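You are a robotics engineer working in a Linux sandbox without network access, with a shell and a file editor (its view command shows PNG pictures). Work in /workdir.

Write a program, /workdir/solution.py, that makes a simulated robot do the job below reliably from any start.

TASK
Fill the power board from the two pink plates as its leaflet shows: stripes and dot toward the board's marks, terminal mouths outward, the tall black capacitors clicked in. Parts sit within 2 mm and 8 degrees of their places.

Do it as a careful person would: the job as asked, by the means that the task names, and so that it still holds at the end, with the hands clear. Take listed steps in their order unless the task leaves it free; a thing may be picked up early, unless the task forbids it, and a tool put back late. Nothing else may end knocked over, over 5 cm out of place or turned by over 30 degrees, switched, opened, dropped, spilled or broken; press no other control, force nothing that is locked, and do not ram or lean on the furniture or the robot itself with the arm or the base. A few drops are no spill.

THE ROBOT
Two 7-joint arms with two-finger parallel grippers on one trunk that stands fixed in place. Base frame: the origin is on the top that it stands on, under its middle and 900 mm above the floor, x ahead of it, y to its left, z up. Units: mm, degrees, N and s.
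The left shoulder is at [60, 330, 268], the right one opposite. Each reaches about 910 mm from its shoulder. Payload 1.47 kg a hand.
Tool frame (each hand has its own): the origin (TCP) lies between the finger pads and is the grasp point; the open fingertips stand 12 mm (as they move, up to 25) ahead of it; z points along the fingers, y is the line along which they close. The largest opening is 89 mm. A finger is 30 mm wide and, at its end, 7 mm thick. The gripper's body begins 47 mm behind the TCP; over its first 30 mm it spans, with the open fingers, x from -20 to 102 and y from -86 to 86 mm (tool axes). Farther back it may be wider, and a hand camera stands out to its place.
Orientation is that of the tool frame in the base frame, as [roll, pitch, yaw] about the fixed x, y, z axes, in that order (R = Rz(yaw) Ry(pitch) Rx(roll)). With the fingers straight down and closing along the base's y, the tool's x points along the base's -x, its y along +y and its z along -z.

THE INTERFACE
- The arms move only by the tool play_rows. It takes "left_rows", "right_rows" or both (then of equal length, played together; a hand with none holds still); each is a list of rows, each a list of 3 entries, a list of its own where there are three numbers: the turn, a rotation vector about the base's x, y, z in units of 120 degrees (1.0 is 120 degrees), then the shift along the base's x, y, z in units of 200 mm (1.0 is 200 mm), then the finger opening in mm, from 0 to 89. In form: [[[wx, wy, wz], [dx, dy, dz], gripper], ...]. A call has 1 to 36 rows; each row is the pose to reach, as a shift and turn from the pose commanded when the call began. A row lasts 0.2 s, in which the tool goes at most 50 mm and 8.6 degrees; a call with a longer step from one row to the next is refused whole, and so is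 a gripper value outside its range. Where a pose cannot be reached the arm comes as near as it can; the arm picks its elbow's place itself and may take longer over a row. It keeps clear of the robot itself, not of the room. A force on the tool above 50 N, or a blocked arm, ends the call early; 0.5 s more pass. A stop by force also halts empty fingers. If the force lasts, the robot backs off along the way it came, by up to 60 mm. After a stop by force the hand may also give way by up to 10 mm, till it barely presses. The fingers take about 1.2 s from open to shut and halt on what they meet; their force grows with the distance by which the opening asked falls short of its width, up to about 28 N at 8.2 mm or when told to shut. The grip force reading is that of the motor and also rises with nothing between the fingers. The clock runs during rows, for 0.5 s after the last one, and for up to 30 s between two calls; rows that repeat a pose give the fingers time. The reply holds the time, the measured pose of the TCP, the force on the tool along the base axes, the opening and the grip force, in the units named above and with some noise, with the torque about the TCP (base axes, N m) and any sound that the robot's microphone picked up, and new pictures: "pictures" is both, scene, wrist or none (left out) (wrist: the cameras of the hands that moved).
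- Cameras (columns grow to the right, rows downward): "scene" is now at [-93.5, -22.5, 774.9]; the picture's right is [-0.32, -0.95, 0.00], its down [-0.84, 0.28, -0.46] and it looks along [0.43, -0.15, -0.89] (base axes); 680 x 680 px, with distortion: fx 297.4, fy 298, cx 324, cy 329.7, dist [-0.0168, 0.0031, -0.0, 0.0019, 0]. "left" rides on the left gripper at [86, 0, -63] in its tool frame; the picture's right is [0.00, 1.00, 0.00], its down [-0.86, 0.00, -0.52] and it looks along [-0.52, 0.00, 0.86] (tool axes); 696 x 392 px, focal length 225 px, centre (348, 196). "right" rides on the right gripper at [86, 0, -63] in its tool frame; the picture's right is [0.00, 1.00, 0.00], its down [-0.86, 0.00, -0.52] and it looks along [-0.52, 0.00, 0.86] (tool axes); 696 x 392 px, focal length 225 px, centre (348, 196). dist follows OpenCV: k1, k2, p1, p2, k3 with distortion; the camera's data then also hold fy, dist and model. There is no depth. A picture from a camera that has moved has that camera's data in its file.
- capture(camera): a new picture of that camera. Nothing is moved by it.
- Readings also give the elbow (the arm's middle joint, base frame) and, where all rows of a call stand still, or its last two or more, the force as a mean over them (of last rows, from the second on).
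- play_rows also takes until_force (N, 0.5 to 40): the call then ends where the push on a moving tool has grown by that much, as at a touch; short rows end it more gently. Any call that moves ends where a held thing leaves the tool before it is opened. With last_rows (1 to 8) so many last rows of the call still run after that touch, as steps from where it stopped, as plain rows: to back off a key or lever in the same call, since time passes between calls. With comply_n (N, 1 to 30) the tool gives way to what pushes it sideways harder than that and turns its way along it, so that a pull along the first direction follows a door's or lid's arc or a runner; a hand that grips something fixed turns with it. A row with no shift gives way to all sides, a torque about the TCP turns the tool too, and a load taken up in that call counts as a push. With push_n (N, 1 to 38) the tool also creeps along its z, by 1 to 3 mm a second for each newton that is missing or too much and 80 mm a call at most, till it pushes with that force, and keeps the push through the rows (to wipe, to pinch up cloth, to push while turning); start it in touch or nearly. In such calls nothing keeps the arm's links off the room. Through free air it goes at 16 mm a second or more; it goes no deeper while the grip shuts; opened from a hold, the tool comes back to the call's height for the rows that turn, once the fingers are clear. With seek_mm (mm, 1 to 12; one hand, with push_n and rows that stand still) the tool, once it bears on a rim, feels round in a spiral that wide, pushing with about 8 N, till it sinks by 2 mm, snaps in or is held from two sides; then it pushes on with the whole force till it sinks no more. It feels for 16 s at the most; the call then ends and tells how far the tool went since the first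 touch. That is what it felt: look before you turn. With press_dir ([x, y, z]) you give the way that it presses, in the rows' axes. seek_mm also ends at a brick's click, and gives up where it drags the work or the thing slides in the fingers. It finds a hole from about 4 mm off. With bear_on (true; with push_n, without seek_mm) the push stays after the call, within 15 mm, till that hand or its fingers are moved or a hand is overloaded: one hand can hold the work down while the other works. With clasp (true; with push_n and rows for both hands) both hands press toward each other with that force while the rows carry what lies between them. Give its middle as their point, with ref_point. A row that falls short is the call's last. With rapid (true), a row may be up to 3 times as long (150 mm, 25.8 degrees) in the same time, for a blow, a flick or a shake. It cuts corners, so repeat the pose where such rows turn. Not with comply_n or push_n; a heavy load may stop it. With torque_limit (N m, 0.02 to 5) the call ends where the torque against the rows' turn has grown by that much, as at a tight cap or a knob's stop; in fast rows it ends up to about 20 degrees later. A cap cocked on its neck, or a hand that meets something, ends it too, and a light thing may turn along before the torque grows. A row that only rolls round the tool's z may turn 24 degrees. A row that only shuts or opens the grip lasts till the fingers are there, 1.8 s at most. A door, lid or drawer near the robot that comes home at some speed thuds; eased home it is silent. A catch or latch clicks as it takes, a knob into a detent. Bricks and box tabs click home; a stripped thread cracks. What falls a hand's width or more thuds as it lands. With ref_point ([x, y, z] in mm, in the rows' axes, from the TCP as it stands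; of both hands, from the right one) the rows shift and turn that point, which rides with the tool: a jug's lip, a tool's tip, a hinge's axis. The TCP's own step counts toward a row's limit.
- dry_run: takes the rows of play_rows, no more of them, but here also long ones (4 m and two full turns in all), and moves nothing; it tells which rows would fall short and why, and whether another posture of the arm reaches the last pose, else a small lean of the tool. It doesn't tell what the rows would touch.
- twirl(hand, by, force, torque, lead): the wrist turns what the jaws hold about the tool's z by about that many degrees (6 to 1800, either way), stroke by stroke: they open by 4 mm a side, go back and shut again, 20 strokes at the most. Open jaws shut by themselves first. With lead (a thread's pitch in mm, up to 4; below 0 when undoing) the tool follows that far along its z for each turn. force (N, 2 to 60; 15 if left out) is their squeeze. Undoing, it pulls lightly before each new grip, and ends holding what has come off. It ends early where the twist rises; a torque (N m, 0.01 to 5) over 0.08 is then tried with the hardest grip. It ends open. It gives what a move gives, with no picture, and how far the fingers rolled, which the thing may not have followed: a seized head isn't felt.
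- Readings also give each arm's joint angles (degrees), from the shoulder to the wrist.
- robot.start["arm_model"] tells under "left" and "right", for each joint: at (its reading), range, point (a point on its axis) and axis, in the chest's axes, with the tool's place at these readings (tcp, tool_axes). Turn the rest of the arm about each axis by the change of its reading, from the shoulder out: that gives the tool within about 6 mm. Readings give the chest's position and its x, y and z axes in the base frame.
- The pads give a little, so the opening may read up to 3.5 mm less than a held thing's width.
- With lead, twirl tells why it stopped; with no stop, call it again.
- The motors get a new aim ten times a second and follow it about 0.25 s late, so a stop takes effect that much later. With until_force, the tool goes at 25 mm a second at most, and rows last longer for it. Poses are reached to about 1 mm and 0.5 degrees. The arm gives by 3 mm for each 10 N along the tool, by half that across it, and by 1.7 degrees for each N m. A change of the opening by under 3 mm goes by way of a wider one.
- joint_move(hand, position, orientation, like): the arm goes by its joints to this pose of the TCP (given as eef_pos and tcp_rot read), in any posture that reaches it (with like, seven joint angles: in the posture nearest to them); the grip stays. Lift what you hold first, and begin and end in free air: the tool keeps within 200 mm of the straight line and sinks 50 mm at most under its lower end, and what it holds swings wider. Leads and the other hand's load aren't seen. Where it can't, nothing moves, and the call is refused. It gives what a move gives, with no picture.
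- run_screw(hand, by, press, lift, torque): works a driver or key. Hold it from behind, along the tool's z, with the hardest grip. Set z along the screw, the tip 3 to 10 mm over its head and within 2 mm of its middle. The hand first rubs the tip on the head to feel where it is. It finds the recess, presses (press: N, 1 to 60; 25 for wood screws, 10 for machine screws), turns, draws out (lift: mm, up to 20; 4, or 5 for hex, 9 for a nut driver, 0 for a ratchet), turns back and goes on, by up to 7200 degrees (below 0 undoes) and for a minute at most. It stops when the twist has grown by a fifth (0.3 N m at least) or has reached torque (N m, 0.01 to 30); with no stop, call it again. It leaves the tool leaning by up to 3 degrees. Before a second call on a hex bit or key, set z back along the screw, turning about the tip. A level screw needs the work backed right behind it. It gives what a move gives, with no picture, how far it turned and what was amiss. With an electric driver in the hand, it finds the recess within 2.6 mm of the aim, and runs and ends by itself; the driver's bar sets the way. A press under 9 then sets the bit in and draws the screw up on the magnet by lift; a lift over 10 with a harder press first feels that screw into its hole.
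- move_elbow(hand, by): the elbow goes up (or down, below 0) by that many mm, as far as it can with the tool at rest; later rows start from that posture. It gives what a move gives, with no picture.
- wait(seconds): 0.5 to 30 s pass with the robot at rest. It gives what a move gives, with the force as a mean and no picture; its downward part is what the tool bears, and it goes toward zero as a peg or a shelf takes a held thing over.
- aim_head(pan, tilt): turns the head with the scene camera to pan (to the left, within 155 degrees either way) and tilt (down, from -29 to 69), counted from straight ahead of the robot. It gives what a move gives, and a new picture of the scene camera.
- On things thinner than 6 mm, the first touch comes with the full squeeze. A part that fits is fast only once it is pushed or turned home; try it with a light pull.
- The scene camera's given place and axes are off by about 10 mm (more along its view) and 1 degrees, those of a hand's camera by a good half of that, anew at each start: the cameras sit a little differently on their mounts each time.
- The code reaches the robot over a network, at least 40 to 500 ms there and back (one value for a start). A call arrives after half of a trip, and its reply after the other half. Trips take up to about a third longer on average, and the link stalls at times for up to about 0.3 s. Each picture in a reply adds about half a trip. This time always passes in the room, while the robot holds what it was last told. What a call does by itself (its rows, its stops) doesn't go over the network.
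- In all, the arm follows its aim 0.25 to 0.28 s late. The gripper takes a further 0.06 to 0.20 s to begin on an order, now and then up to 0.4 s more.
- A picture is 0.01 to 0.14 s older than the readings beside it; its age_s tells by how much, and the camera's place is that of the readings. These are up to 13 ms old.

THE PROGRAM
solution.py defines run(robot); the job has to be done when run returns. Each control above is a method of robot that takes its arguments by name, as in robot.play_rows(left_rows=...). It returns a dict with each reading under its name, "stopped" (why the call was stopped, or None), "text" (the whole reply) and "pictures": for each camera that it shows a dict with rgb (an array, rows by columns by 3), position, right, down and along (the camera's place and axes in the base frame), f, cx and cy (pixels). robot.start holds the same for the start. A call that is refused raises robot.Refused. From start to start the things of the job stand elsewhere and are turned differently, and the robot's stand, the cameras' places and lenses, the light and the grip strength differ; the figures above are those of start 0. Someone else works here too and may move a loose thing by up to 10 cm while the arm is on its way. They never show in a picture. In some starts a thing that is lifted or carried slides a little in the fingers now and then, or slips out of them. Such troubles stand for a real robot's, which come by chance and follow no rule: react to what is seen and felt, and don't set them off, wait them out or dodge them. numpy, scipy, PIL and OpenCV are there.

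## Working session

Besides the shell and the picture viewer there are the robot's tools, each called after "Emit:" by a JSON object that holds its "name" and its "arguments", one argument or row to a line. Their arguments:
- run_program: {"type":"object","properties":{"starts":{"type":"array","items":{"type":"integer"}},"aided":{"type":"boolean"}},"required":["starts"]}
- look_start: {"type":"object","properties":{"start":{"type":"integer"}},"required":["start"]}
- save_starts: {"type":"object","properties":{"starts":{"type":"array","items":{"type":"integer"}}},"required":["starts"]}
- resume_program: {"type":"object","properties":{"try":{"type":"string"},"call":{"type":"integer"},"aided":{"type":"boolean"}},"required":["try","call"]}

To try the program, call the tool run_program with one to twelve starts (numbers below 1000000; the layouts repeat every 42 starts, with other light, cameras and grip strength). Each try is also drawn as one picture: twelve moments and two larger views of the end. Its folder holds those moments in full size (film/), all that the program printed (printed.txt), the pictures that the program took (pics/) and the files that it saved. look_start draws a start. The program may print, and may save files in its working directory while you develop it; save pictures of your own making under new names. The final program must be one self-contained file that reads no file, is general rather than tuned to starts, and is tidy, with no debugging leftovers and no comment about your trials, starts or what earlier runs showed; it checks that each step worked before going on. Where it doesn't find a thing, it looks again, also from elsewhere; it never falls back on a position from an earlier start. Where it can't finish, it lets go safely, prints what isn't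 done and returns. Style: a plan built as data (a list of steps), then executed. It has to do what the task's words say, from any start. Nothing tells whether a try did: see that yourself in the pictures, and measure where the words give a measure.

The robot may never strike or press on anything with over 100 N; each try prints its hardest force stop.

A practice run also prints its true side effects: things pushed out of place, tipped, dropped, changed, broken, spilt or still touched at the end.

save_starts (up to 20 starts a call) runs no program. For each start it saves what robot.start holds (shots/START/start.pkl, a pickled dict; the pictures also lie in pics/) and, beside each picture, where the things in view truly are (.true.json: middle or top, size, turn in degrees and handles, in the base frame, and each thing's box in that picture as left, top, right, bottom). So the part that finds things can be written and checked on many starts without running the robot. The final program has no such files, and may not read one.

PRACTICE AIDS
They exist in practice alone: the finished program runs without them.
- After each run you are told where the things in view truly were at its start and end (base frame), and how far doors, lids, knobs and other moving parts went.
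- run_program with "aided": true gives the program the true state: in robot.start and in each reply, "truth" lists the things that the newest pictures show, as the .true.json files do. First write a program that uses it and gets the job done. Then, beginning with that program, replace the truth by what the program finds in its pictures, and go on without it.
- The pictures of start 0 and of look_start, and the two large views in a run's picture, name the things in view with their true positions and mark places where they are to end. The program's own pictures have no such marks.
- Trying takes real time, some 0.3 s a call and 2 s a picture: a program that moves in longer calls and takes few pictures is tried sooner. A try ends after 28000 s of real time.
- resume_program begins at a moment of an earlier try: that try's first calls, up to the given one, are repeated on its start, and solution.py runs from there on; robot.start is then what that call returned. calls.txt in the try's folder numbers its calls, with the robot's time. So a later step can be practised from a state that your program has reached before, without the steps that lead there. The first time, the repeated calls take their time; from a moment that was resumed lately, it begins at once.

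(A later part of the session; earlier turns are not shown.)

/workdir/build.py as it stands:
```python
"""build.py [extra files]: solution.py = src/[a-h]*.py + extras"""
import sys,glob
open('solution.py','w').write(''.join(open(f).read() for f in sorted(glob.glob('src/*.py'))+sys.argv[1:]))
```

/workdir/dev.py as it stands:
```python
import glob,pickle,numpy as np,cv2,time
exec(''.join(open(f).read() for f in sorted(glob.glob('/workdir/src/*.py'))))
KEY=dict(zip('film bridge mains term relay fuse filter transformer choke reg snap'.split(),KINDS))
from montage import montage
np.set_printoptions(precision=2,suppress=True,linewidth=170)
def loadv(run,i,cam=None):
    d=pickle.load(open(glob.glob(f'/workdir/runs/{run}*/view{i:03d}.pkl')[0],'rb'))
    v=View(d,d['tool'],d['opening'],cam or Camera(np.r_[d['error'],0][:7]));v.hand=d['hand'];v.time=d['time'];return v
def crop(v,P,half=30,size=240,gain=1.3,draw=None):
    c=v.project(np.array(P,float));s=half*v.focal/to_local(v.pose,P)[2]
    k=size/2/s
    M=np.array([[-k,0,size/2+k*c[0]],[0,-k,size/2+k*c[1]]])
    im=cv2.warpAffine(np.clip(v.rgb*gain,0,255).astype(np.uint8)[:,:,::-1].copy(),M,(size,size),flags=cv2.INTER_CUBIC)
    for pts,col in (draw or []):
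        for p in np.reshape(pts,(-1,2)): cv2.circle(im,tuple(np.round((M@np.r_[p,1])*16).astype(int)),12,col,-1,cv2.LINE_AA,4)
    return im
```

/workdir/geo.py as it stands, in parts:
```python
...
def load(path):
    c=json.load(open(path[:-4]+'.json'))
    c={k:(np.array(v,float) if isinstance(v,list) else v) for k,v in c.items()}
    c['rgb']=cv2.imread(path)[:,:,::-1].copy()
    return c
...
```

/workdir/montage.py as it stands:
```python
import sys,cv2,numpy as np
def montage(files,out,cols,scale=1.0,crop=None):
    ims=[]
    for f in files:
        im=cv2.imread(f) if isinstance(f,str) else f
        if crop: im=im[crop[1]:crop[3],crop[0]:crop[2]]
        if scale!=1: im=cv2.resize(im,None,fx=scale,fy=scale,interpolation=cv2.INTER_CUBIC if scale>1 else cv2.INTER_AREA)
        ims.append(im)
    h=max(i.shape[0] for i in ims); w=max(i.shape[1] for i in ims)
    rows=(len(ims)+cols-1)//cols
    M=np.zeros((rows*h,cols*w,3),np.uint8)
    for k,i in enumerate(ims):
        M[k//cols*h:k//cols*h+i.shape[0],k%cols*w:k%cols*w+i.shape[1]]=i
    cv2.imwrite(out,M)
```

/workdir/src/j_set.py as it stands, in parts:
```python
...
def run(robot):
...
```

Emit:
{"name": "run_program", "arguments": {
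  "starts": [126,127,128,129],
  "aided": true
}}

```text
start 126: the program ran to its end; ended at 406 s after 259 calls; force stops 0; side effects: none; picture: runs/012_start126/film.png
truly, at the start (base frame, mm): solder pallet middle [307.0, -216.0, 12.0], turned -102.0 degrees; potted transformer middle [266.0, 110.0, 25.0], turned 20.0 degrees; finned regulator middle [289.0, 42.0, 27.0], turned -70.0 degrees; ring choke middle [215.0, 92.0, 24.0], turned -70.0 degrees; bridge rectifier middle [240.0, 24.0, 14.0], turned 20.0 degrees; film capacitor middle [172.0, 76.0, 18.0], turned -70.0 degrees; film capacitor middle [197.0, 8.0, 18.0], turned 20.0 degrees; mains terminal middle [142.0, 25.0, 18.0], turned -70.0 degrees; filter capacitor middle [318.0, -422.0, 21.0], turned -85.0 degrees; filter capacitor middle [322.0, -470.0, 21.0], turned 95.0 degrees; filter capacitor middle [326.0, -518.0, 21.0], turned -175.0 degrees; upright fuse holder middle [232.0, -525.0, 21.0], turned 5.0 degrees; output relay middle [271.0, -436.0, 19.0], turned 95.0 degrees; output relay middle [277.0, -505.0, 19.0], turned -85.0 degrees; output terminal middle [225.0, -429.0, 18.0], turned -85.0 degrees; output terminal middle [228.0, -477.0, 18.0], turned 95.0 degrees
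truly, at the end (base frame, mm): solder pallet middle [307.0, -216.0, 12.0], turned -102.0 degrees; potted transformer middle [266.0, 110.0, 25.0], turned 20.0 degrees; finned regulator middle [289.0, 41.0, 27.0], turned -70.0 degrees; ring choke middle [215.0, 92.0, 24.0], turned -70.0 degrees; bridge rectifier middle [324.0, -176.0, 21.0], turned -102.0 degrees; film capacitor middle [297.0, -128.0, 25.0], turned -102.0 degrees; film capacitor middle [288.0, -171.0, 25.0], turned 79.0 degrees; mains terminal middle [259.0, -134.0, 25.0], turned -102.0 degrees; filter capacitor middle [352.0, -262.0, 26.0], turned -116.0 degrees; upright fuse holder middle [295.0, -309.0, 29.0], turned 80.0 degrees; output relay middle [263.0, -285.0, 26.0], turned -102.0 degrees; output relay middle [275.0, -232.0, 26.0], turned -103.0 degrees; output terminal middle [239.0, -224.0, 25.0], turned -104.0 degrees; output terminal middle [228.0, -277.0, 25.0], turned -103.0 degrees; snap-in capacitor middle [369.0, -426.0, 28.0], turned 95.0 degrees; power board leaflet middle [562.0, -297.0, 133.0], turned -86.0 degrees
Stopped because the right arm was stopped on its way (stopped (right hand): the held thing left the tool; the commanded pose is now the measured one). Not done: set the filter capacitor at (-4, 8)

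start 127: the program ran to its end; ended at 105 s after 55 calls; force stops 0; side effects: none; picture: runs/012_start127/film.png
truly, at the start (base frame, mm): solder pallet middle [324.0, -205.0, 12.0], turned -98.0 degrees; potted transformer middle [329.0, 117.0, 25.0], turned 8.0 degrees; finned regulator middle [337.0, 45.0, 27.0], turned -82.0 degrees; ring choke middle [276.0, 109.0, 24.0], turned -82.0 degrees; bridge rectifier middle [286.0, 38.0, 14.0], turned 8.0 degrees; film capacitor middle [230.0, 102.0, 18.0], turned -82.0 degrees; film capacitor middle [240.0, 31.0, 18.0], turned 8.0 degrees; mains terminal middle [190.0, 58.0, 18.0], turned -82.0 degrees; filter capacitor middle [298.0, -397.0, 21.0], turned -85.0 degrees; filter capacitor middle [303.0, -445.0, 21.0], turned 95.0 degrees; upright fuse holder middle [213.0, -500.0, 21.0], turned 5.0 degrees; output relay middle [251.0, -411.0, 19.0], turned 95.0 degrees; output relay middle [258.0, -481.0, 19.0], turned -85.0 degrees; output terminal middle [205.0, -405.0, 18.0], turned -85.0 degrees; output terminal middle [209.0, -453.0, 18.0], turned 95.0 degrees; snap-in capacitor middle [349.0, -400.0, 28.0], turned 95.0 degrees
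truly, at the end (base frame, mm): solder pallet middle [324.0, -205.0, 12.0], turned -98.0 degrees; potted transformer middle [329.0, 117.0, 25.0], turned 8.0 degrees; finned regulator middle [337.0, 45.0, 27.0], turned -82.0 degrees; ring choke middle [276.0, 109.0, 24.0], turned -82.0 degrees; bridge rectifier middle [286.0, 38.0, 14.0], turned 8.0 degrees; film capacitor middle [309.0, -118.0, 25.0], turned -99.0 degrees; film capacitor middle [289.0, -53.0, 6.0], turned 28.0 degrees; mains terminal middle [190.0, 58.0, 18.0], turned -82.0 degrees; filter capacitor middle [298.0, -397.0, 21.0], turned -85.0 degrees; filter capacitor middle [303.0, -445.0, 21.0], turned 95.0 degrees; filter capacitor middle [307.0, -492.0, 21.0], turned -175.0 degrees; upright fuse holder middle [213.0, -500.0, 21.0], turned 5.0 degrees; output relay middle [251.0, -411.0, 19.0], turned 95.0 degrees; output relay middle [258.0, -481.0, 19.0], turned -85.0 degrees; output terminal middle [205.0, -405.0, 18.0], turned -85.0 degrees; output terminal middle [209.0, -453.0, 18.0], turned 95.0 degrees
Stopped because the left arm was stopped on its way (stopped (left hand): the held thing left the tool; the commanded pose is now the measured one). Not done: set the film capacitor at (-40, -28)

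start 128: the program ran to its end; ended at 653 s after 333 calls; force stops 0; side effects: none; picture: runs/012_start128/film.png
truly, at the start (base frame, mm): solder pallet middle [312.0, -223.0, 12.0], turned -104.0 degrees; potted transformer middle [358.0, 50.0, 25.0], turned -1.0 degrees; finned regulator middle [355.0, -22.0, 27.0], turned -91.0 degrees; ring choke middle [304.0, 50.0, 24.0], turned -91.0 degrees; bridge rectifier middle [303.0, -22.0, 14.0], turned -1.0 degrees; film capacitor middle [258.0, 51.0, 18.0], turned -91.0 degrees; film capacitor middle [257.0, -21.0, 18.0], turned -1.0 degrees; mains terminal middle [212.0, 14.0, 18.0], turned -91.0 degrees; filter capacitor middle [267.0, -443.0, 21.0], turned -89.0 degrees; filter capacitor middle [268.0, -491.0, 21.0], turned 91.0 degrees; filter capacitor middle [268.0, -539.0, 21.0], turned -179.0 degrees; upright fuse holder middle [174.0, -540.0, 21.0], turned 1.0 degrees; output relay middle [220.0, -453.0, 19.0], turned 91.0 degrees; output relay middle [220.0, -523.0, 19.0], turned -89.0 degrees; output terminal middle [173.0, -444.0, 18.0], turned -89.0 degrees; output terminal middle [174.0, -492.0, 18.0], turned 91.0 degrees
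truly, at the end (base frame, mm): solder pallet middle [311.0, -223.0, 12.0], turned -104.0 degrees; potted transformer middle [358.0, 50.0, 25.0], turned -1.0 degrees; finned regulator middle [355.0, -22.0, 27.0], turned -91.0 degrees; ring choke middle [304.0, 50.0, 24.0], turned -91.0 degrees; bridge rectifier middle [329.0, -184.0, 21.0], turned -104.0 degrees; film capacitor middle [294.0, -177.0, 25.0], turned -104.0 degrees; film capacitor middle [304.0, -134.0, 25.0], turned -105.0 degrees; mains terminal middle [266.0, -140.0, 25.0], turned -104.0 degrees; filter capacitor middle [267.0, -443.0, 21.0], turned -89.0 degrees; filter capacitor middle [320.0, -221.0, 28.0], turned -102.0 degrees; filter capacitor middle [311.0, -253.0, 28.0], turned -104.0 degrees; upright fuse holder middle [295.0, -316.0, 29.0], turned 75.0 degrees; output relay middle [265.0, -289.0, 26.0], turned -104.0 degrees; output relay middle [278.0, -237.0, 26.0], turned -104.0 degrees; output terminal middle [243.0, -228.0, 25.0], turned -104.0 degrees; output terminal middle [230.0, -281.0, 25.0], turned -105.0 degrees
Stopped because the board and the two pink plates were not all seen. Not done: set the filter capacitor at (62, 8)

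start 129: the program ran to its end; ended at 225 s after 142 calls; force stops 0; side effects: none; picture: runs/012_start129/film.png
truly, at the start (base frame, mm): solder pallet middle [301.0, -209.0, 12.0], turned -97.0 degrees; potted transformer middle [372.0, 89.0, 25.0], turned 9.0 degrees; finned regulator middle [381.0, 18.0, 27.0], turned -81.0 degrees; ring choke middle [319.0, 80.0, 24.0], turned -81.0 degrees; bridge rectifier middle [330.0, 9.0, 14.0], turned 9.0 degrees; film capacitor middle [273.0, 73.0, 18.0], turned -81.0 degrees; film capacitor middle [285.0, 2.0, 18.0], turned 9.0 degrees; mains terminal middle [234.0, 28.0, 18.0], turned -81.0 degrees; filter capacitor middle [262.0, -410.0, 21.0], turned -76.0 degrees; filter capacitor middle [274.0, -457.0, 21.0], turned 104.0 degrees; filter capacitor middle [285.0, -504.0, 21.0], turned -166.0 degrees; upright fuse holder middle [194.0, -526.0, 21.0], turned 14.0 degrees; output relay middle [218.0, -431.0, 19.0], turned 104.0 degrees; output relay middle [235.0, -499.0, 19.0], turned -76.0 degrees; output terminal middle [171.0, -433.0, 18.0], turned -76.0 degrees; output terminal middle [182.0, -479.0, 18.0], turned 104.0 degrees
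truly, at the end (base frame, mm): solder pallet middle [301.0, -209.0, 12.0], turned -97.0 degrees; potted transformer middle [372.0, 89.0, 25.0], turned 9.0 degrees; finned regulator middle [381.0, 18.0, 27.0], turned -81.0 degrees; ring choke middle [319.0, 80.0, 24.0], turned -81.0 degrees; bridge rectifier middle [314.0, -169.0, 21.0], turned -96.0 degrees; film capacitor middle [278.0, -166.0, 25.0], turned -96.0 degrees; film capacitor middle [283.0, -122.0, 25.0], turned -97.0 degrees; mains terminal middle [246.0, -132.0, 25.0], turned -97.0 degrees; filter capacitor middle [262.0, -410.0, 21.0], turned -76.0 degrees; filter capacitor middle [274.0, -457.0, 21.0], turned 104.0 degrees; filter capacitor middle [285.0, -504.0, 21.0], turned -166.0 degrees; upright fuse holder middle [194.0, -526.0, 21.0], turned 14.0 degrees; output relay middle [218.0, -431.0, 19.0], turned 104.0 degrees; output relay middle [235.0, -499.0, 19.0], turned -76.0 degrees; output terminal middle [171.0, -433.0, 18.0], turned -76.0 degrees; output terminal middle [182.0, -479.0, 18.0], turned 104.0 degrees
Stopped because the right arm did not arrive (it fell short). Not done: set the output terminal at (22, -64)
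```

```bash
cd /workdir
cat runs/012_start127/log.txt | cut -c1-220
```

```text
    . l 0.0 [462.2 -26.6 345.5] q [  32   13   12   82   -2   85 -137] F [ 0.1 -0.2  0.3] g 89.1 0.1  
    . r 0.0 [  68.5 -730.4  243.3] q [-86 -14  -2 129   0  65  92] F [-0.6  0.3 -0.1] g 88.8 0.0  
    . l 0.9 [462.2 -26.6 345.4] q [  32   12   12   82   -2   85 -137] F [ 0.3 -0.1 -0.1] g 89.1 0.0  
    . l 2.9 [329.3   0.5 330.2] q [  34  -11   15  111    3   79 -132] F [-0.2  1.  -0.8] g 89.1 0.1  
    . r 4.8 [  60.6 -869.9  387.6] q [-99 -16  13 126 -40  31  62] F [-0.3 -0.2  0.4] g 88.8 0.1  
    . r 6.6 [ 232.4 -874.4  457.3] q [-113  -18   31  124  -79   -2   31] F [-0.4 -0.4 -0.4] g 88.8 0.2  
    . r 8.5 [ 327.6 -746.6  341.1] q [-130  -20   49  121 -120  -36    3] F [-0.2  0.6  0.5] g 88.8 0.1  
    . r 10.3 [ 209.9 -589.8  259.6] q [-147  -22   69  118 -158  -72  -26] F [ 1.   0.1 -0.4] g 88.8 0.1  
    . l 12.2 [ 317.3 -130.5  255.9] q [  20   30   42   81    4   90 -120] F [-0.8  0.2 -1.1] g 89.1 0.0  
  VIEW 0 
  patches [[326.0, -206.0, 19.0]] (0.0s)
  patches [[281.0, -444.0, 12.0], [267.0, 66.0, 12.0]] (0.0s)
    . l 14.4 [ 342.6 -205.2  146.5] q [  39   43   26   73    0   78 -120] F [-0.1  0.1  0.3] g 89.1 0.0  
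  VIEW 1 
  spot_board [ 322.17 -207.45   19.35  -98.77] (0.6s)
    . l 18.3 [ 350.3 -138.2  100.1] q [ 48  20   9 117   4  36 -37] F [-0.9  0.7 -0.7] g 89.1 0.1  
  VIEW 2 
  spot_board [ 325.43 -207.28   17.85  -98.69] (0.6s)
    . l 24.1 [ 299.  -267.4   96.7] q [ 74  46  -8  72   3  67 147] F [-0.7 -0.1  0.2] g 89.1 0.1  
  VIEW 3 
  spot_board [ 322.56 -203.19   18.41  -98.73] (0.4s)
    . l 28.2 [ 270.  -156.9  105.1] q [ 94  18 -26 120   0  37  49] F [-0.8  0.4  0.8] g 89.1 0.0  
  VIEW 4 
  spot_board [ 325.93 -204.44   18.83  -98.84] (0.5s)
    . l 33.6 [ 304.1 -245.4   84.4] q [  64   39    4   86   -3   55 -111] F [0.1 0.7 0.1] g 89.1 0.1  
  VIEW 5 
  spot_board [ 322.57 -207.19   18.53  -98.84] (0.5s)
  calibrate [ 323.89 -205.35   19.      0.      0.    -98.52] 0.27 [ 0.98  2.14  0.38  0.13  0.29 -0.22  0.14] [41, 29, 26, 38, 37] (0.0s)
    . l 36.9 [297.8  66.1 102.2] q [  41    4   -2  134   18   63 -152] F [-0.4 -0.5 -0.6] g 89.1 0.0  
  VIEW 6 
    . l 41.5 [265.1  68.6  98.3] q [ 53 -17  -2 159   0  32  -9] F [-0.8 -0.4  0.2] g 89.1 0.0  
  VIEW 7 
    . l 45.6 [265.7  63.3  98.8] q [ 36 -12  19 152  -1  41 115] F [1.  0.2 0.7] g 89.1 0.0  
  VIEW 8 
  find_parts 9 (4.2s)
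  part mains terminal [190.37  57.64  12.   -81.3 ] 0.97 161
  part transformer [329.14 116.3   12.02   8.38] 0.87 1344
  part film capacitor [230.46 101.61  12.    99.27] 0.93 inf
  part film capacitor [240.75  30.58  12.     7.68] 0.97 inf
  part bridge rectifier [286.41  37.22  12.01   7.73] 0.96 227
  part ring choke [276.16 108.38  12.    98.3 ] 0.82 inf
  part regulator [339.6   45.11  12.01 -81.97] 0.89 162
  part snap-in capacitor [161.2   40.9   12.   -33.77] 0.12 604
  part snap-in capacitor [155.35  88.6   12.    -4.63] 0.09 425
  choose_hold == film capacitor at [230.46 101.61  12.    99.27] left 180/0 turn 180 (0.1s)
    . l 57.5 [265.1  63.7  98.2] q [ 36 -12  19 152  -1  41 115] F [-0.2 -0.2 -0.2] g 18.3 0.1  
    . l 59.4 [230.2 101.5 101.6] q [ 52 -25   1 164   1  41 152] F [-0.6 -0.4 -0.3] g 18.3 0.1  
  VIEW 9 
  fit_part film capacitor share 1.00 moved [ 0.83  0.38  0.   -0.    0.   -0.55] (0.0s)
    . l 62.9 [229.6 102.7  51.8] q [ 51 -14   2 166   1  28 151] F [-0.8 -1.2 -0.6] g 18.3 0.1  
    . l 64.4 [229.4 102.6  40.3] q [ 51 -11   2 167   1  25 152] F [-0.3  0.1 -0.3] g 18.3 0.2  
    . l 66.5 [229.5 102.6  40.5] q [ 51 -12   2 167   1  25 152] F [ 0. -0. -0.] g 10.9 27.6  
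  VIEW 10 
  fit_part film capacitor share 0.90 moved [-0.46  0.14  0.   -0.01 -0.01  0.66] (0.0s)
  measure_held [-0.77  0.27 -0.74  0.09  0.1  -0.57] (0.0s)
    . l 68.9 [229.6 102.5  51.8] q [ 51 -14   2 166   1  28 151] F [ 0.1  0.6 -0.1] g 10.9 27.7  
    . l 70.6 [229.6 103.  101.5] q [ 51 -25   3 164   2  41 151] F [ 0.2 -0.2 -0.7] g 10.9 27.5  
  VIEW 11 
  fit_part film capacitor share 0.98 moved [ 0.16 -0.02  0.    0.06 -0.45 -0.01] (0.0s)
  measure_held [-0.83  0.33 -0.74  0.16  0.55 -0.57] (0.0s)
  take  (0.1s)
    . l 73.4 [ 308.2 -117.3  107.2] q [ 65  16  -5 118   2  45 140] F [0.4 0.1 0.3] g 10.9 27.9  
  VIEW 12 
  track_board [ 323.62 -205.22   19.2   -98.57] (0.0s)
  fit_part film capacitor share 0.91 moved [ 0.05 -0.   -0.   -0.05 -0.06  0.17] (0.0s)
  measure_held [-0.81  0.3  -0.74  0.11  0.61 -0.74] (0.0s)
    . l 76.9 [ 308.5 -116.    58.5] q [ 65  22  -4 120   3  38 140] F [-0.7  0.6  0.2] g 10.9 28.5  
  VIEW 13 
  track_board [ 323.93 -204.98   18.61  -98.47] (0.0s)
  fit_part film capacitor share 0.90 moved [-0.13  0.02  0.    0.03  0.21 -0.06] (0.0s)
  measure_held [-0.83  0.3  -0.74  0.14  0.4  -0.68] (0.0s)
    . l 78.6 [ 308.6 -116.6   55.6] q [ 65  22  -4 120   3  38 140] F [-0.4  0.   0.5] g 10.9 28.1  
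  line_up  (0.2s)
    . l 81.3 [ 308.8 -117.1   48. ] q [ 65  23  -4 120   3  37 140] F [-0.6  0.5  1.2] g 10.9 27.9 stopped in row 8 (left hand): the force on the tool changed by as much as was asked; the commanded pose now lies on the r
  insert height 0.51 (0.0s)
    . l 82.9 [ 308.7 -116.9   48. ] q [ 65  23  -4 120   3  37 140] F [ 0.3 -0.2  0.1] g 19.0 0.0  
    . l 84.2 [ 307.7 -116.8   59.3] q [ 65  21  -4 120   3  38 140] F [0.7 0.3 0.1] g 19.0 0.1  
    . l 85.9 [ 308.3 -117.3  108.1] q [ 65  16  -4 118   2  46 140] F [-0.4  0.3 -0.9] g 19.0 0.1  
  VIEW 14 
  track_board [ 324.06 -205.13   19.33  -98.48] (0.1s)
  fit_part film capacitor share 0.71 moved [ 0.64 -0.1   0.   -0.    0.    0.04] (0.0s)
  let_go  (0.1s)
  choose_hold == film capacitor at [240.75  30.58  12.     7.68] left 180/0 turn 180 (0.1s)
    . l 87.7 [ 308.4 -117.3  107.8] q [ 65  16  -4 118   2  46 140] F [0.  0.1 0. ] g 19.0 0.1  
    . l 90.2 [240.4  30.8 101.2] q [ 77 -11 -19 152  -6  39  71] F [0.  0.4 0. ] g 19.0 0.0  
  VIEW 15 
  fit_part film capacitor share 1.00 moved [ 0.54  0.7  -0.   -0.   -0.   -0.46] (0.0s)
    . l 93.7 [241.   31.1  52.2] q [ 77  -2 -19 154  -2  28  68] F [0.1 0.2 0. ] g 19.0 0.0  
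    . l 95.2 [241.4  31.   41. ] q [ 77   0 -19 154   0  26  66] F [-0.1  0.5  0.1] g 19.0 0.0  
    . l 97.3 [241.3  31.4  41.1] q [ 77   0 -19 154   0  26  67] F [0.1 0.  0.1] g 11.0 27.9  
  VIEW 16 
  fit_part film capacitor share 0.87 moved [-0.53 -0.17 -0.   -0.01 -0.01  0.99] (0.0s)
  measure_held [-0.65  0.2  -0.14 -0.02 -0.19 -0.81] (0.0s)
    . l 99.6 [241.1  31.5  51.9] q [ 77  -2 -18 154  -2  28  68] F [0.1 0.1 1.2] g 11.0 27.9  
    . l 101.3 [241.4  31.8 101.6] q [ 75 -11 -17 152  -6  39  70] F [ 0.6 -0.4  0. ] g 11.0 28.2  
  VIEW 17 
  fit_part film capacitor share 0.95 moved [ 0.09  0.1  -0.   -0.26 -0.52 -0.45] (0.0s)
  measure_held [-0.82 -0.03 -0.14 -0.27  0.33 -0.37] (0.0s)
  take  (0.1s)
    . l 104.5 [ 301.1 -148.3  109.9] q [ 64  20   0 111   1  49 139] F [-0.2 -0.7  0.1] g 0.1 22.2 stopped (left hand): the held thing left the tool; the commanded pose is now the measured one 
!! travel Trouble the left arm was stopped on its way (stopped (left hand): the held thing left the tool; the commanded pose is now the measured one)
```

```bash
cd /workdir && tail -22 runs/012_start126/log.txt | cut -c1-260; echo; tail -14 runs/012_start129/log.txt | cut -c1-260; echo; grep -n '!!\|==' runs/012_start128/log.txt | cut -c1-200
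```

```text
  fit_part fuse holder share 0.85 moved [-0.88 -0.07  0.   -0.   -0.    2.23] (0.0s)
  let_go  (0.1s)
  choose_hold == filter capacitor at [ 321.98 -469.59   12.     93.42] right 180/0 turn 0 (0.4s)
    . r 390.5 [ 294.3 -309.5  110.1] q [ -75  -22   65  148 -149  -45  -84] F [-0.   0.2  0.4] g 24.2 0.0  
    . r 393.5 [ 321.9 -469.7  104.5] q [-141  -21  101  133 -151  -46   27] F [-0.4 -0.2 -0.9] g 24.2 0.1  
  VIEW 74 
  fit_part filter capacitor share 0.96 moved [-0.07 -0.17  0.   -0.    0.    1.14] (0.0s)
    . r 396.2 [ 321.5 -469.4   54.5] q [-153  -26  112  136 -142  -40   17] F [-0.7  0.4  0.1] g 24.2 0.0  
    . r 397.3 [ 322.1 -469.2   44.2] q [-156  -26  116  136 -142  -38   16] F [-0.3 -0.6 -0.7] g 24.2 0.1  
    . r 398.9 [ 322.1 -469.3   44.3] q [-156  -26  116  136 -142  -38   16] F [-0.2  0.   0.1] g 16.1 24.1  
  VIEW 75 
  fit_part filter capacitor share 0.87 moved [-0.34 -0.13 -0.    0.01  0.02  0.26] (0.0s)
  measure_held [-0.67  0.17 -0.07 -0.28 -0.04 -0.52] (0.0s)
    . r 400.4 [ 322.9 -470.8   55. ] q [-154  -25  114  136 -143  -40   18] F [ 0.4 -0.1 -0.7] g 16.1 24.4  
    . r 401.8 [ 322.1 -469.6  104. ] q [-142  -20  102  133 -152  -46   27] F [ 0.7  0.7 -0.7] g 16.1 23.5  
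  VIEW 76 
  fit_part filter capacitor share 0.87 moved [-0.08 -0.03  0.    0.25  0.46  0.75] (0.0s)
  measure_held [-0.49  0.33 -0.07 -0.03 -0.5  -1.26] (0.0s)
  take  (0.2s)
    . r 403.3 [ 324.8 -470.8  170.2] q [-126  -22   83  128 -154  -58   26] F [-0.9 -0.6 -0.8] g 16.1 23.9  
    . r 406.4 [ 315.3 -214.2  110.5] q [ -81  -18   94  136 -155  -46  -81] F [-0.2 -0.4 -0.7] g 0.1 19.4 stopped (right hand): the held thing left the tool; the commanded pose is now the measured one 
!! travel Trouble the right arm was stopped on its way (stopped (right hand): the held thing left the tool; the commanded pose is now the measured one)

  part output relay [ 217.97 -431.12   12.    103.98] 0.91 137
  part filter capacitor [ 273.57 -456.67   12.    104.34] 0.93 307
  part snap-in capacitor [ 326.84 -464.26   11.99   12.9 ] 0.86 622
  part fuse holder [ 193.65 -525.84   12.     13.42] 0.85 inf
  part snap-in capacitor [ 312.58 -405.93   12.    104.44] 0.85 624
  part output terminal [ 182.34 -479.07   12.    103.96] 0.94 112
  part filter capacitor [ 262.07 -409.91   12.    -75.48] 0.96 157
  choose_hold == output terminal at [ 170.92 -432.42   12.    -76.15] right 0/0 turn 0 (0.1s)
    . r 220.8 [ 254.8 -442.3   98.5] q [-107  -12   62  148 -156  -42   56] F [-0.   0.   0.1] g 21.7 0.0  
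    . r 222.7 [ 170.9 -431.7  101.3] q [ -94  -28   37  162 -156  -44   -2] F [ 0.1 -0.2  0.9] g 21.7 0.0  
  VIEW 44 
  fit_part output terminal share 1.00 moved [ 0.   -0.15  0.   -0.   -0.    0.15] (0.0s)
    . r 224.8 [ 170.6 -432.5   71.7] q [ -96  -22   40  164 -156  -36   -1] F [-0.1 -0.5 -0.5] g 21.7 0.0  {'right hand out of reach, approached as far as the arm can': "row 4 (row 4: the arm would meet the robot's body; short by 10.0 mm and 0.0 degrees)"}
!! glide Trouble the right arm did not arrive (it fell short)

46:  choose_hold == film capacitor at [257.6  -21.04  12.     0.05] left 180/0 turn 0 (0.0s)
84:  choose_hold == film capacitor at [258.45  51.02  12.    89.87] left 180/0 turn 180 (0.1s)
123:  choose_hold == bridge rectifier at [303.58 -21.47  12.    -0.79] left 90/0 turn 0 (0.1s)
161:  choose_hold == mains terminal at [212.    13.49  12.   -90.74] left 180/0 turn 0 (0.0s)
252:  choose_hold == output terminal at [ 173.79 -443.65   12.    -89.07] right 0/0 turn 0 (0.1s)
293:  choose_hold == output terminal at [ 174.18 -491.6    12.     90.08] right 180/0 turn 0 (0.1s)
335:  choose_hold == output relay at [ 220.43 -523.29   12.    -90.38] right 0/0 turn 0 (0.1s)
374:  choose_hold == output relay at [ 219.9  -453.25   12.     90.83] right 180/0 turn 0 (0.1s)
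413:  choose_hold == fuse holder at [ 174.42 -539.63   12.01  177.67] right 150/0 turn 0 (1.0s)
456:  choose_hold == filter capacitor at [ 268.13 -490.79   12.     87.73] right 150/0 turn 0 (0.5s)
495:  choose_hold == filter capacitor at [ 268.43 -538.99   12.    177.82] right 180/0 turn 0 (0.3s)
```

```bash
cd /workdir && sed -n '530,600p' runs/012_start128/log.txt | cut -c1-200; ls runs/012_start127 runs/012_start127/film
```

```text
    . r 564.7 [ 310.8 -253.8   62.4] q [  82   17  -77  143 -149  -36  -94] F [ 0.3  0.1 -0.2] g 23.5 0.1  
    . r 566.5 [ 312.  -253.4  111.8] q [ 104   17  -99  140 -155  -45  -88] F [-0.5 -0.9 -0.2] g 23.5 0.1  
  VIEW 85 
  track_board [ 311.32 -222.85   18.83 -104.34] (0.0s)
  fit_part filter capacitor share 0.93 moved [-0.12 -0.21  0.    0.   -0.   -0.87] (0.0s)
  let_go  (0.1s)
    . r 569.8 [ 329.7 -315.   129.1] q [  42    7  -59  135 -155  -52  -74] F [-0.6  0.5  0.1] g 23.5 0.0  
    . r 572.2 [ 343.1 -413.7  204.7] q [ -16   -4  -21  129 -156  -58  -58] F [ 0.3  0.  -0.9] g 23.5 0.0  
    . r 574.6 [ 296.1 -517.6  270. ] q [ -82  -13   25  123 -157  -65  -42] F [-1.  -0.4 -0.2] g 23.5 0.0  
    . r 577.0 [ 209.6 -590.3  260.6] q [-147  -22   70  118 -159  -72  -26] F [0.1 0.8 0.3] g 23.5 0.2  
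    . l 582.2 [220.6 125.9 230.2] q [  54  -44   -1  153   -1   71 -135] F [ 0.2 -0.3 -0.4] g 21.9 0.1  
    . l 584.6 [315.2   3.5 102.9] q [  -3   19   49  122    4   62 -136] F [ 0.   0.  -0.3] g 21.9 0.1  
  VIEW 86 
    . l 587.5 [244.4  93.8 170. ] q [  52  -30    0  155    0   55 -136] F [-0.6  0.  -0.2] g 21.9 0.0  
    . l 591.1 [282.5   6.2  99. ] q [ 35  -5  21 148   4  32  -8] F [-0.2 -1.1  0.1] g 21.9 0.0  
  VIEW 87 
    . l 593.8 [263.7  32.8 230.8] q [ 54 -22   1 138   0  63  -8] F [0.4 1.2 0.2] g 21.9 0.1  
    . l 597.7 [282.    1.6  98.4] q [-26  -2  83 140  -4  42 120] F [-0.6  0.1 -0.6] g 21.9 0.1  
  VIEW 88 
  find_parts 4 (1.2s)
  part transformer [358.09  49.98  12.    -0.43] 0.80 1041
  part ring choke [304.15  50.28  12.   -90.79] 0.93 inf
  part regulator [357.21 -22.47  11.98 -90.76] 0.70 85
  part filter capacitor [184.73  63.17  12.   -96.77] 0.08 21
    . l 605.1 [205.5 114.6 230.1] q [ 53 -44   3 153   2  71 118] F [-0.1 -0.1 -0.3] g 21.9 0.1  
    . l 607.9 [329.6 450.3 259.4] q [-28 -36   3 144   2  73  64] F [-0.8  0.1 -1.1] g 21.9 0.1  
    . r 609.9 [ 279.2 -488.1  102.3] q [-149  -51  102  123 -147  -68  -69] F [ 0.5 -0.9 -0.3] g 23.5 0.1  
  VIEW 89 
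    . r 616.3 [ 246.3 -485.7   99. ] q [-122  -28   67  150 -141  -43  154] F [-0.1 -0.1 -0.1] g 23.5 0.1  
  VIEW 90 
    . r 618.7 [ 290.9 -522.2  169.6] q [-139  -24   82  128 -151  -59  148] F [ 0.   0.5 -0.2] g 23.5 0.1  
    . r 621.9 [ 246.5 -490.6   99.1] q [-139  -13   84  143 -154  -44   45] F [-0.5  0.8 -0.1] g 23.5 0.0  
  VIEW 91 
  find_parts 3 (1.0s)
  part snap-in capacitor [ 318.24 -510.46   11.99    1.95] 0.82 372
  part snap-in capacitor [ 317.68 -450.4    11.99   90.35] 0.80 503
  part filter capacitor [ 146.38 -523.37   12.    -37.54] 0.07 92
    . r 629.0 [ 365.7 -318.4  219.2] q [ -38    6   20  120 -155  -68   28] F [ 0.3  1.2 -0.6] g 23.5 0.0  
    . r 632.0 [ 317.6 -130.1  255.9] q [  57   24  -38   97 -157  -92   13] F [-0.4 -0.1  0.2] g 23.5 0.0  
  VIEW 92 
  patches [[314.0, -220.0, 19.0]] (0.0s)
  patches [] (0.0s)
    . r 634.7 [ 290.5 -151.4  227.6] q [  88   30  -65  106 -164  -86  -28] F [ 0.7 -0.1  1. ] g 23.5 0.1  
    . r 636.7 [ 269.6 -172.7  255.3] q [ 121   37  -95  115 -169  -81  -71] F [0.8 0.6 0.5] g 23.5 0.1  
  VIEW 93 
  patches [[315.0, -220.0, 19.0]] (0.0s)
  patches [] (0.0s)
    . r 639.6 [ 291.8 -114.9  211.6] q [  82   32  -52  100 -165  -86  -20] F [ 0.4 -0.6  0. ] g 23.5 0.1  
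    . r 641.6 [317.1 -59.7 255.7] q [  45   28  -14   85 -159  -92   28] F [0.1 0.5 0.1] g 23.5 0.0  
  VIEW 94 
  patches [[314.0, -219.0, 19.0]] (0.0s)
  patches [] (0.0s)
    . r 644.3 [ 333.6 -195.3  225.9] q [  58   31  -51  101 -159  -92   -1] F [ 0.4 -0.5 -0.4] g 23.5 0.1  
    . r 646.2 [ 297.2 -300.5  255.4] q [  72   35  -91  117 -158  -92  -32] F [ 0.2 -0.2  0.6] g 23.5 0.1  
  VIEW 95 
  patches [[305.0, -250.0, 19.0]] (0.0s)
  patches [] (0.0s)
    . r 649.4 [ 284.8 -239.2  209.3] q [  54    6  -55  126 -158  -75   32] F [-0.3  0.5  0.7] g 23.5 0.1  
    . r 651.8 [ 269.4 -157.3  255.3] q [  34  -21  -18  136 -156  -57   94] F [ 0.2 -0.4 -1.1] g 23.5 0.0  
  VIEW 96 
  patches [[313.0, -219.0, 19.0]] (0.0s)
  patches [] (0.0s)
runs/012_start127:
calls.txt
film
film.png
log.txt
pics
printed.txt
solution.py
view000.pkl
view001.pkl
view002.pkl
view003.pkl
view004.pkl
view005.pkl
view006.pkl
view007.pkl
view008.pkl
view009.pkl
view010.pkl
view011.pkl
view012.pkl
view013.pkl
view014.pkl
view015.pkl
view016.pkl
view017.pkl

runs/012_start127/film:
00_0s.png
01_7s.png
02_18s.png
03_24s.png
04_34s.png
05_58s.png
06_63s.png
07_77s.png
08_83s.png
09_90s.png
10_105s.png
11_105s.png
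```

View /workdir/runs/012_start126/film.png

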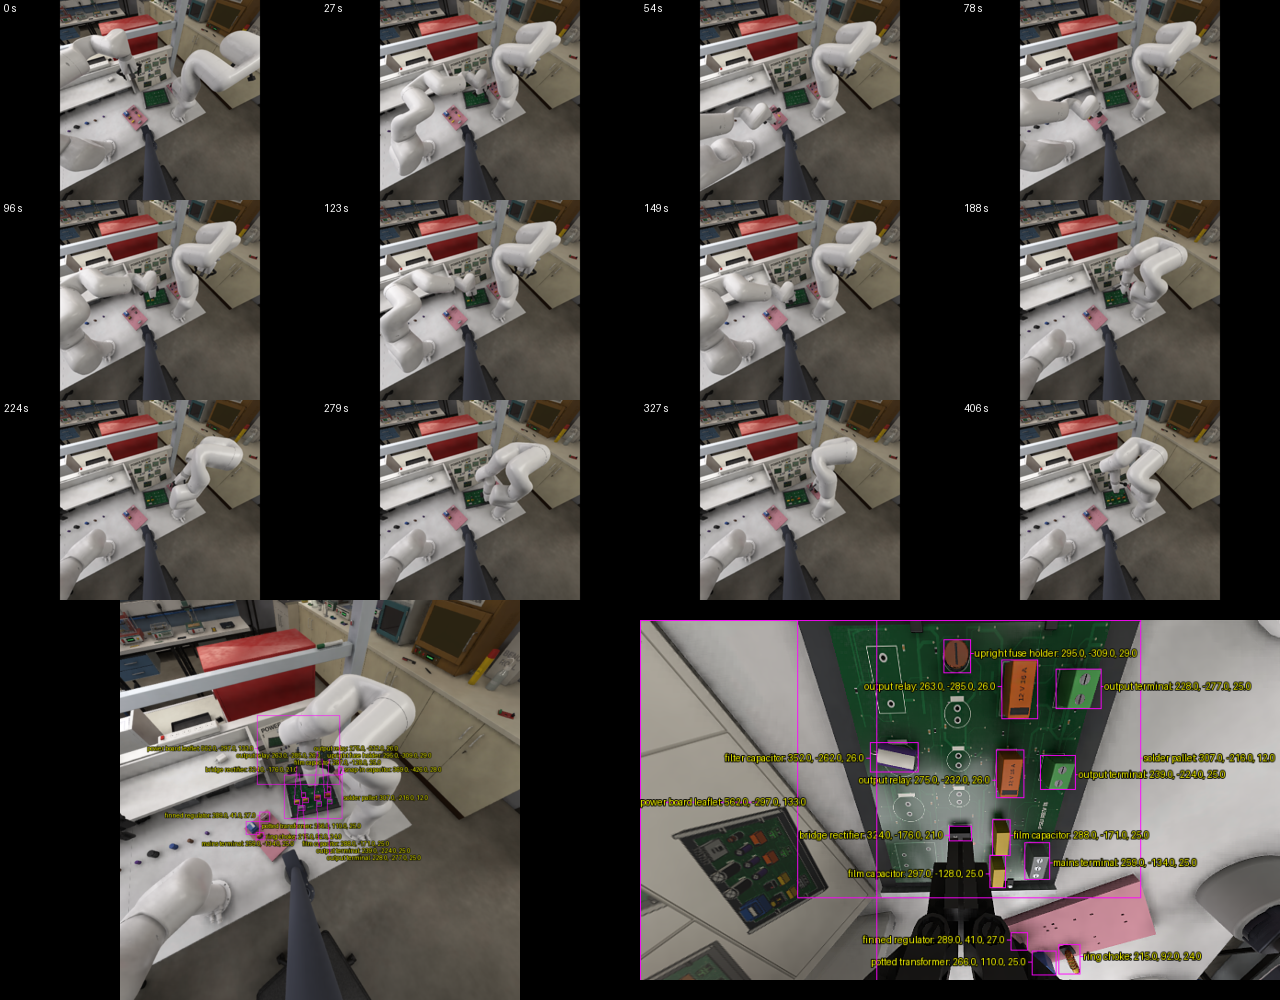

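```bash
cd /workdir && export OMP_NUM_THREADS=1 OPENBLAS_NUM_THREADS=1 && python3 - <<'E'
from dev import *
a=loadv('012_start128',92);b=loadv('012_start128',89)
f=cv2.imread('runs/012_start127/film.png')[600:1000]
top=np.hstack([x.rgb.astype(np.uint8)[:,:,::-1] for x in (a,b)])
montage([top,f],'v/a.png',1)
import pickle
# plate colour and table colour for every camera recorded
for run in sorted(glob.glob('runs/011*')+glob.glob('runs/012*')):
    seen=set()
    for fn in sorted(glob.glob(run+'/view*.pkl')):
        d=pickle.load(open(fn,'rb'))
        if d['hand'] in seen: continue
        im=d['rgb'].reshape(-1,3).astype(float)+1;r,g,bl=im.T
        m=(r>1.22*g)&(bl>0.9*g)&(r>50)&(r<2.3*g)&(bl<r)
        if m.mean()<0.03: continue
        seen.add(d['hand']);p=np.median(im[m],0);w=im[(im.max(1)/im.min(1)<1.3)&(g>90)];w=np.median(w,0)
        print(run[-8:],d['hand'][0],p,'%.2f %.2f'%(p[0]/p[1],p[2]/p[1]),w,'rel %.2f %.2f'%(p[0]/p[1]/w[0]*w[1],p[2]/p[1]/w[2]*w[1]))
E
```

```text
_start12 l [121.  80.  87.] 1.51 1.09 [137. 133. 129.] rel 1.47 1.12
_start12 r [133.  85.  89.] 1.56 1.05 [144. 136. 129.] rel 1.48 1.10
_start14 l [104.  71.  76.] 1.46 1.07 [141. 141. 139.] rel 1.46 1.09
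_start14 r [125.  82.  89.] 1.52 1.09 [148. 143. 140.] rel 1.47 1.11
_start23 l [164. 108. 114.] 1.52 1.06 [194. 187. 180.] rel 1.46 1.10
_start23 r [182. 127. 134.] 1.43 1.06 [196. 196. 186.] rel 1.43 1.11
_start24 l [92. 64. 72.] 1.44 1.12 [118. 122. 124.] rel 1.49 1.11
_start24 r [129.  89.  98.] 1.45 1.10 [141. 143. 143.] rel 1.47 1.10
_start30 l [130.  84.  90.] 1.55 1.07 [157. 151. 146.] rel 1.49 1.11
_start30 r [152. 101. 109.] 1.50 1.08 [173. 169. 164.] rel 1.47 1.11
_start33 l [131.  89.  95.] 1.47 1.07 [157. 158. 152.] rel 1.48 1.11
_start33 r [149.  96.  99.] 1.55 1.03 [163. 155. 145.] rel 1.48 1.10
_start40 l [123.  80.  88.] 1.54 1.10 [149. 143. 142.] rel 1.48 1.11
_start40 r [144.  93. 102.] 1.55 1.10 [156. 148. 146.] rel 1.47 1.11
1_start7 l [108.  74.  83.] 1.46 1.12 [132. 134. 138.] rel 1.48 1.09
1_start7 r [161. 108. 118.] 1.49 1.09 [179. 175. 172.] rel 1.46 1.11
start126 l [116.  76.  83.] 1.53 1.09 [138. 135. 133.] rel 1.49 1.11
start126 r [174. 122. 137.] 1.43 1.12 [175. 178. 180.] rel 1.45 1.11
start127 l [168. 111. 120.] 1.51 1.08 [185. 178. 174.] rel 1.46 1.11
start128 l [118.  80.  88.] 1.48 1.10 [137. 137. 137.] rel 1.48 1.10
start128 r [149. 114. 131.] 1.31 1.15 [151. 160. 167.] rel 1.38 1.10
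start129 l [117.  75.  82.] 1.56 1.09 [136. 130. 129.] rel 1.49 1.10
start129 r [145.  94. 103.] 1.54 1.10 [150. 142. 140.] rel 1.46 1.11
```

View /workdir/v/a.png

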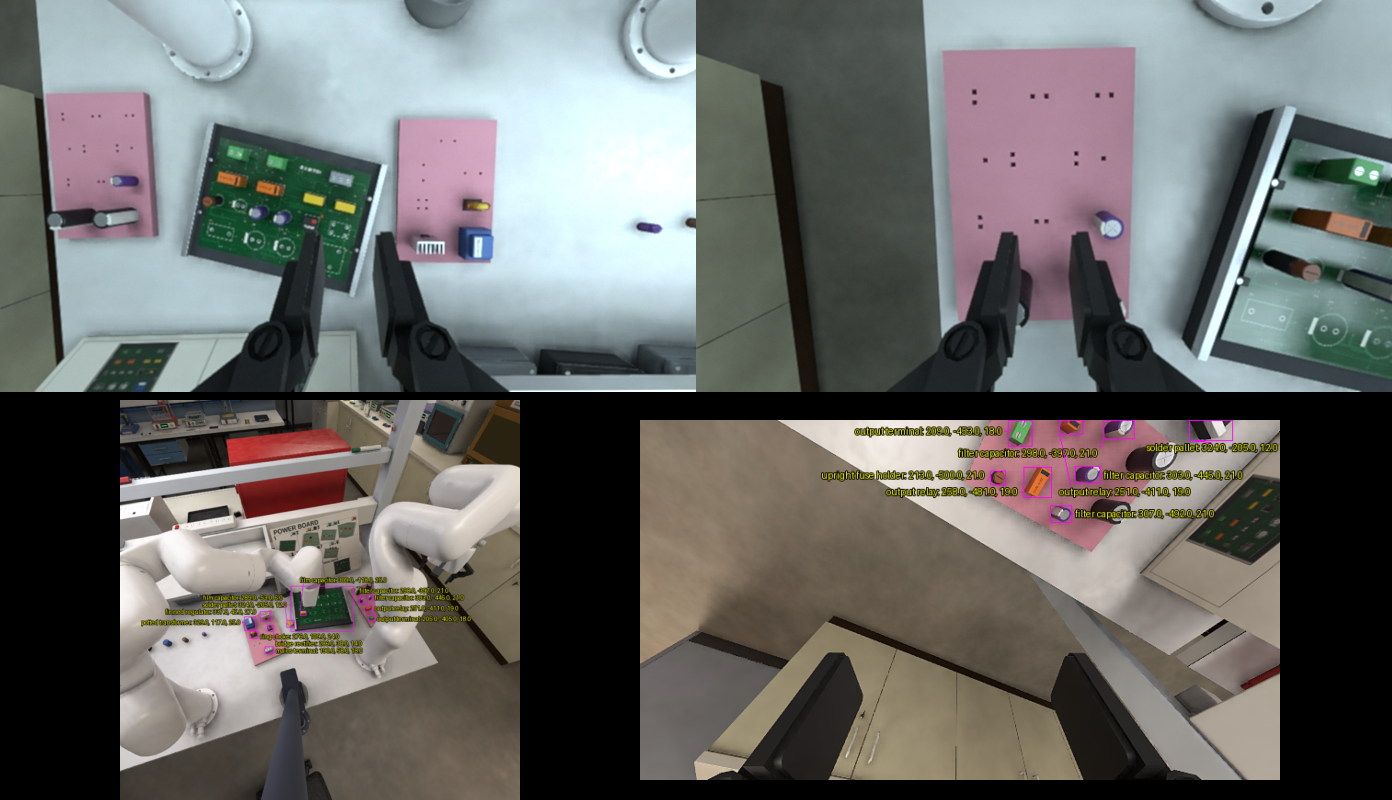

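```bash
cd /workdir && export OMP_NUM_THREADS=1 OPENBLAS_NUM_THREADS=1 && python3 - <<'E'
from dev import *
for run,idx in (('012_start128',list(range(0,16,2))+list(range(33,50,2))+[89,90,92]),('012_start126',[0,1,2,3,6,7,9,10,12,13,14])):
  for i in idx:
    d=pickle.load(open(f'runs/{run}/view{i:03d}.pkl','rb'))
    im=d['rgb'].reshape(-1,3).astype(float)+1;r,g,bl=im.T
    m=(r>1.18*g)&(bl>0.95*g)&(r>50)&(r<2.3*g)&(bl<r)
    p=np.median(im[m],0) if m.mean()>.005 else np.ones(3);wm=(im.max(1)/im.min(1)<1.3)&(g>80);w=np.median(im[wm],0)
    print(i,d['hand'][0],'pink %.2f'%m.mean(),p,'white %.2f'%wm.mean(),w,'mean %.0f'%im.mean())
E
```

```text
0 l pink 0.07 [118.  80.  88.] white 0.62 [135. 135. 134.] mean 105
2 l pink 0.03 [137.  94. 104.] white 0.48 [117. 118. 116.] mean 81
4 l pink 0.12 [131.  89.  99.] white 0.52 [135. 135. 133.] mean 99
6 l pink 0.12 [142.  96. 107.] white 0.60 [169. 169. 169.] mean 120
8 l pink 0.13 [137.  94. 104.] white 0.60 [138. 138. 138.] mean 108
10 l pink 0.22 [121.  83.  92.] white 0.44 [144. 145. 145.] mean 97
12 l pink 0.03 [170. 118. 132.] white 0.55 [135. 136. 135.] mean 95
14 l pink 0.04 [163. 113. 126.] white 0.54 [135. 136. 135.] mean 94
33 l pink 0.12 [159. 110. 122.] white 0.62 [171. 172. 172.] mean 124
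35 l pink 0.14 [165. 114. 126.] white 0.62 [150. 150. 150.] mean 122
37 r pink 0.05 [172. 134. 154.] white 0.58 [147. 161. 165.] mean 111
39 r pink 0.11 [154. 119. 138.] white 0.59 [156. 168. 173.] mean 121
41 r pink 0.14 [135. 103. 118.] white 0.51 [133. 149. 152.] mean 103
43 r pink 0.14 [139. 106. 121.] white 0.67 [138. 154. 159.] mean 120
45 r pink 0.12 [114.  87. 100.] white 0.73 [141. 158. 162.] mean 124
47 r pink 0.01 [148. 115. 130.] white 0.60 [174. 194. 200.] mean 126
49 r pink 0.01 [143. 110. 125.] white 0.58 [162. 180. 186.] mean 118
89 r pink 0.15 [172. 133. 153.] white 0.61 [153. 138. 156.] mean 113
90 r pink 0.17 [155. 119. 137.] white 0.69 [140. 150. 155.] mean 116
92 r pink 0.09 [180. 140. 160.] white 0.79 [178. 194. 200.] mean 159
0 l pink 0.08 [116.  76.  83.] white 0.59 [136. 133. 130.] mean 98
1 l pink 0.17 [104.  67.  73.] white 0.40 [117. 114. 111.] mean 76
2 l pink 0.03 [139.  94. 103.] white 0.48 [120. 118. 115.] mean 78
3 l pink 0.04 [109.  71.  77.] white 0.52 [128. 125. 121.] mean 82
6 l pink 0.15 [136.  91. 101.] white 0.63 [155. 152. 150.] mean 119
7 l pink 0.17 [146.  98. 108.] white 0.64 [158. 155. 153.] mean 123
9 l pink 0.23 [147.  99. 109.] white 0.48 [158. 155. 153.] mean 110
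10 l pink 0.43 [132.  87.  96.] white 0.30 [141. 138. 137.] mean 97
12 l pink 0.04 [151. 103. 113.] white 0.50 [134. 132. 129.] mean 85
13 l pink 0.05 [149. 101. 111.] white 0.43 [130. 128. 126.] mean 76
14 l pink 0.04 [139.  95. 104.] white 0.46 [129. 126. 124.] mean 78
```

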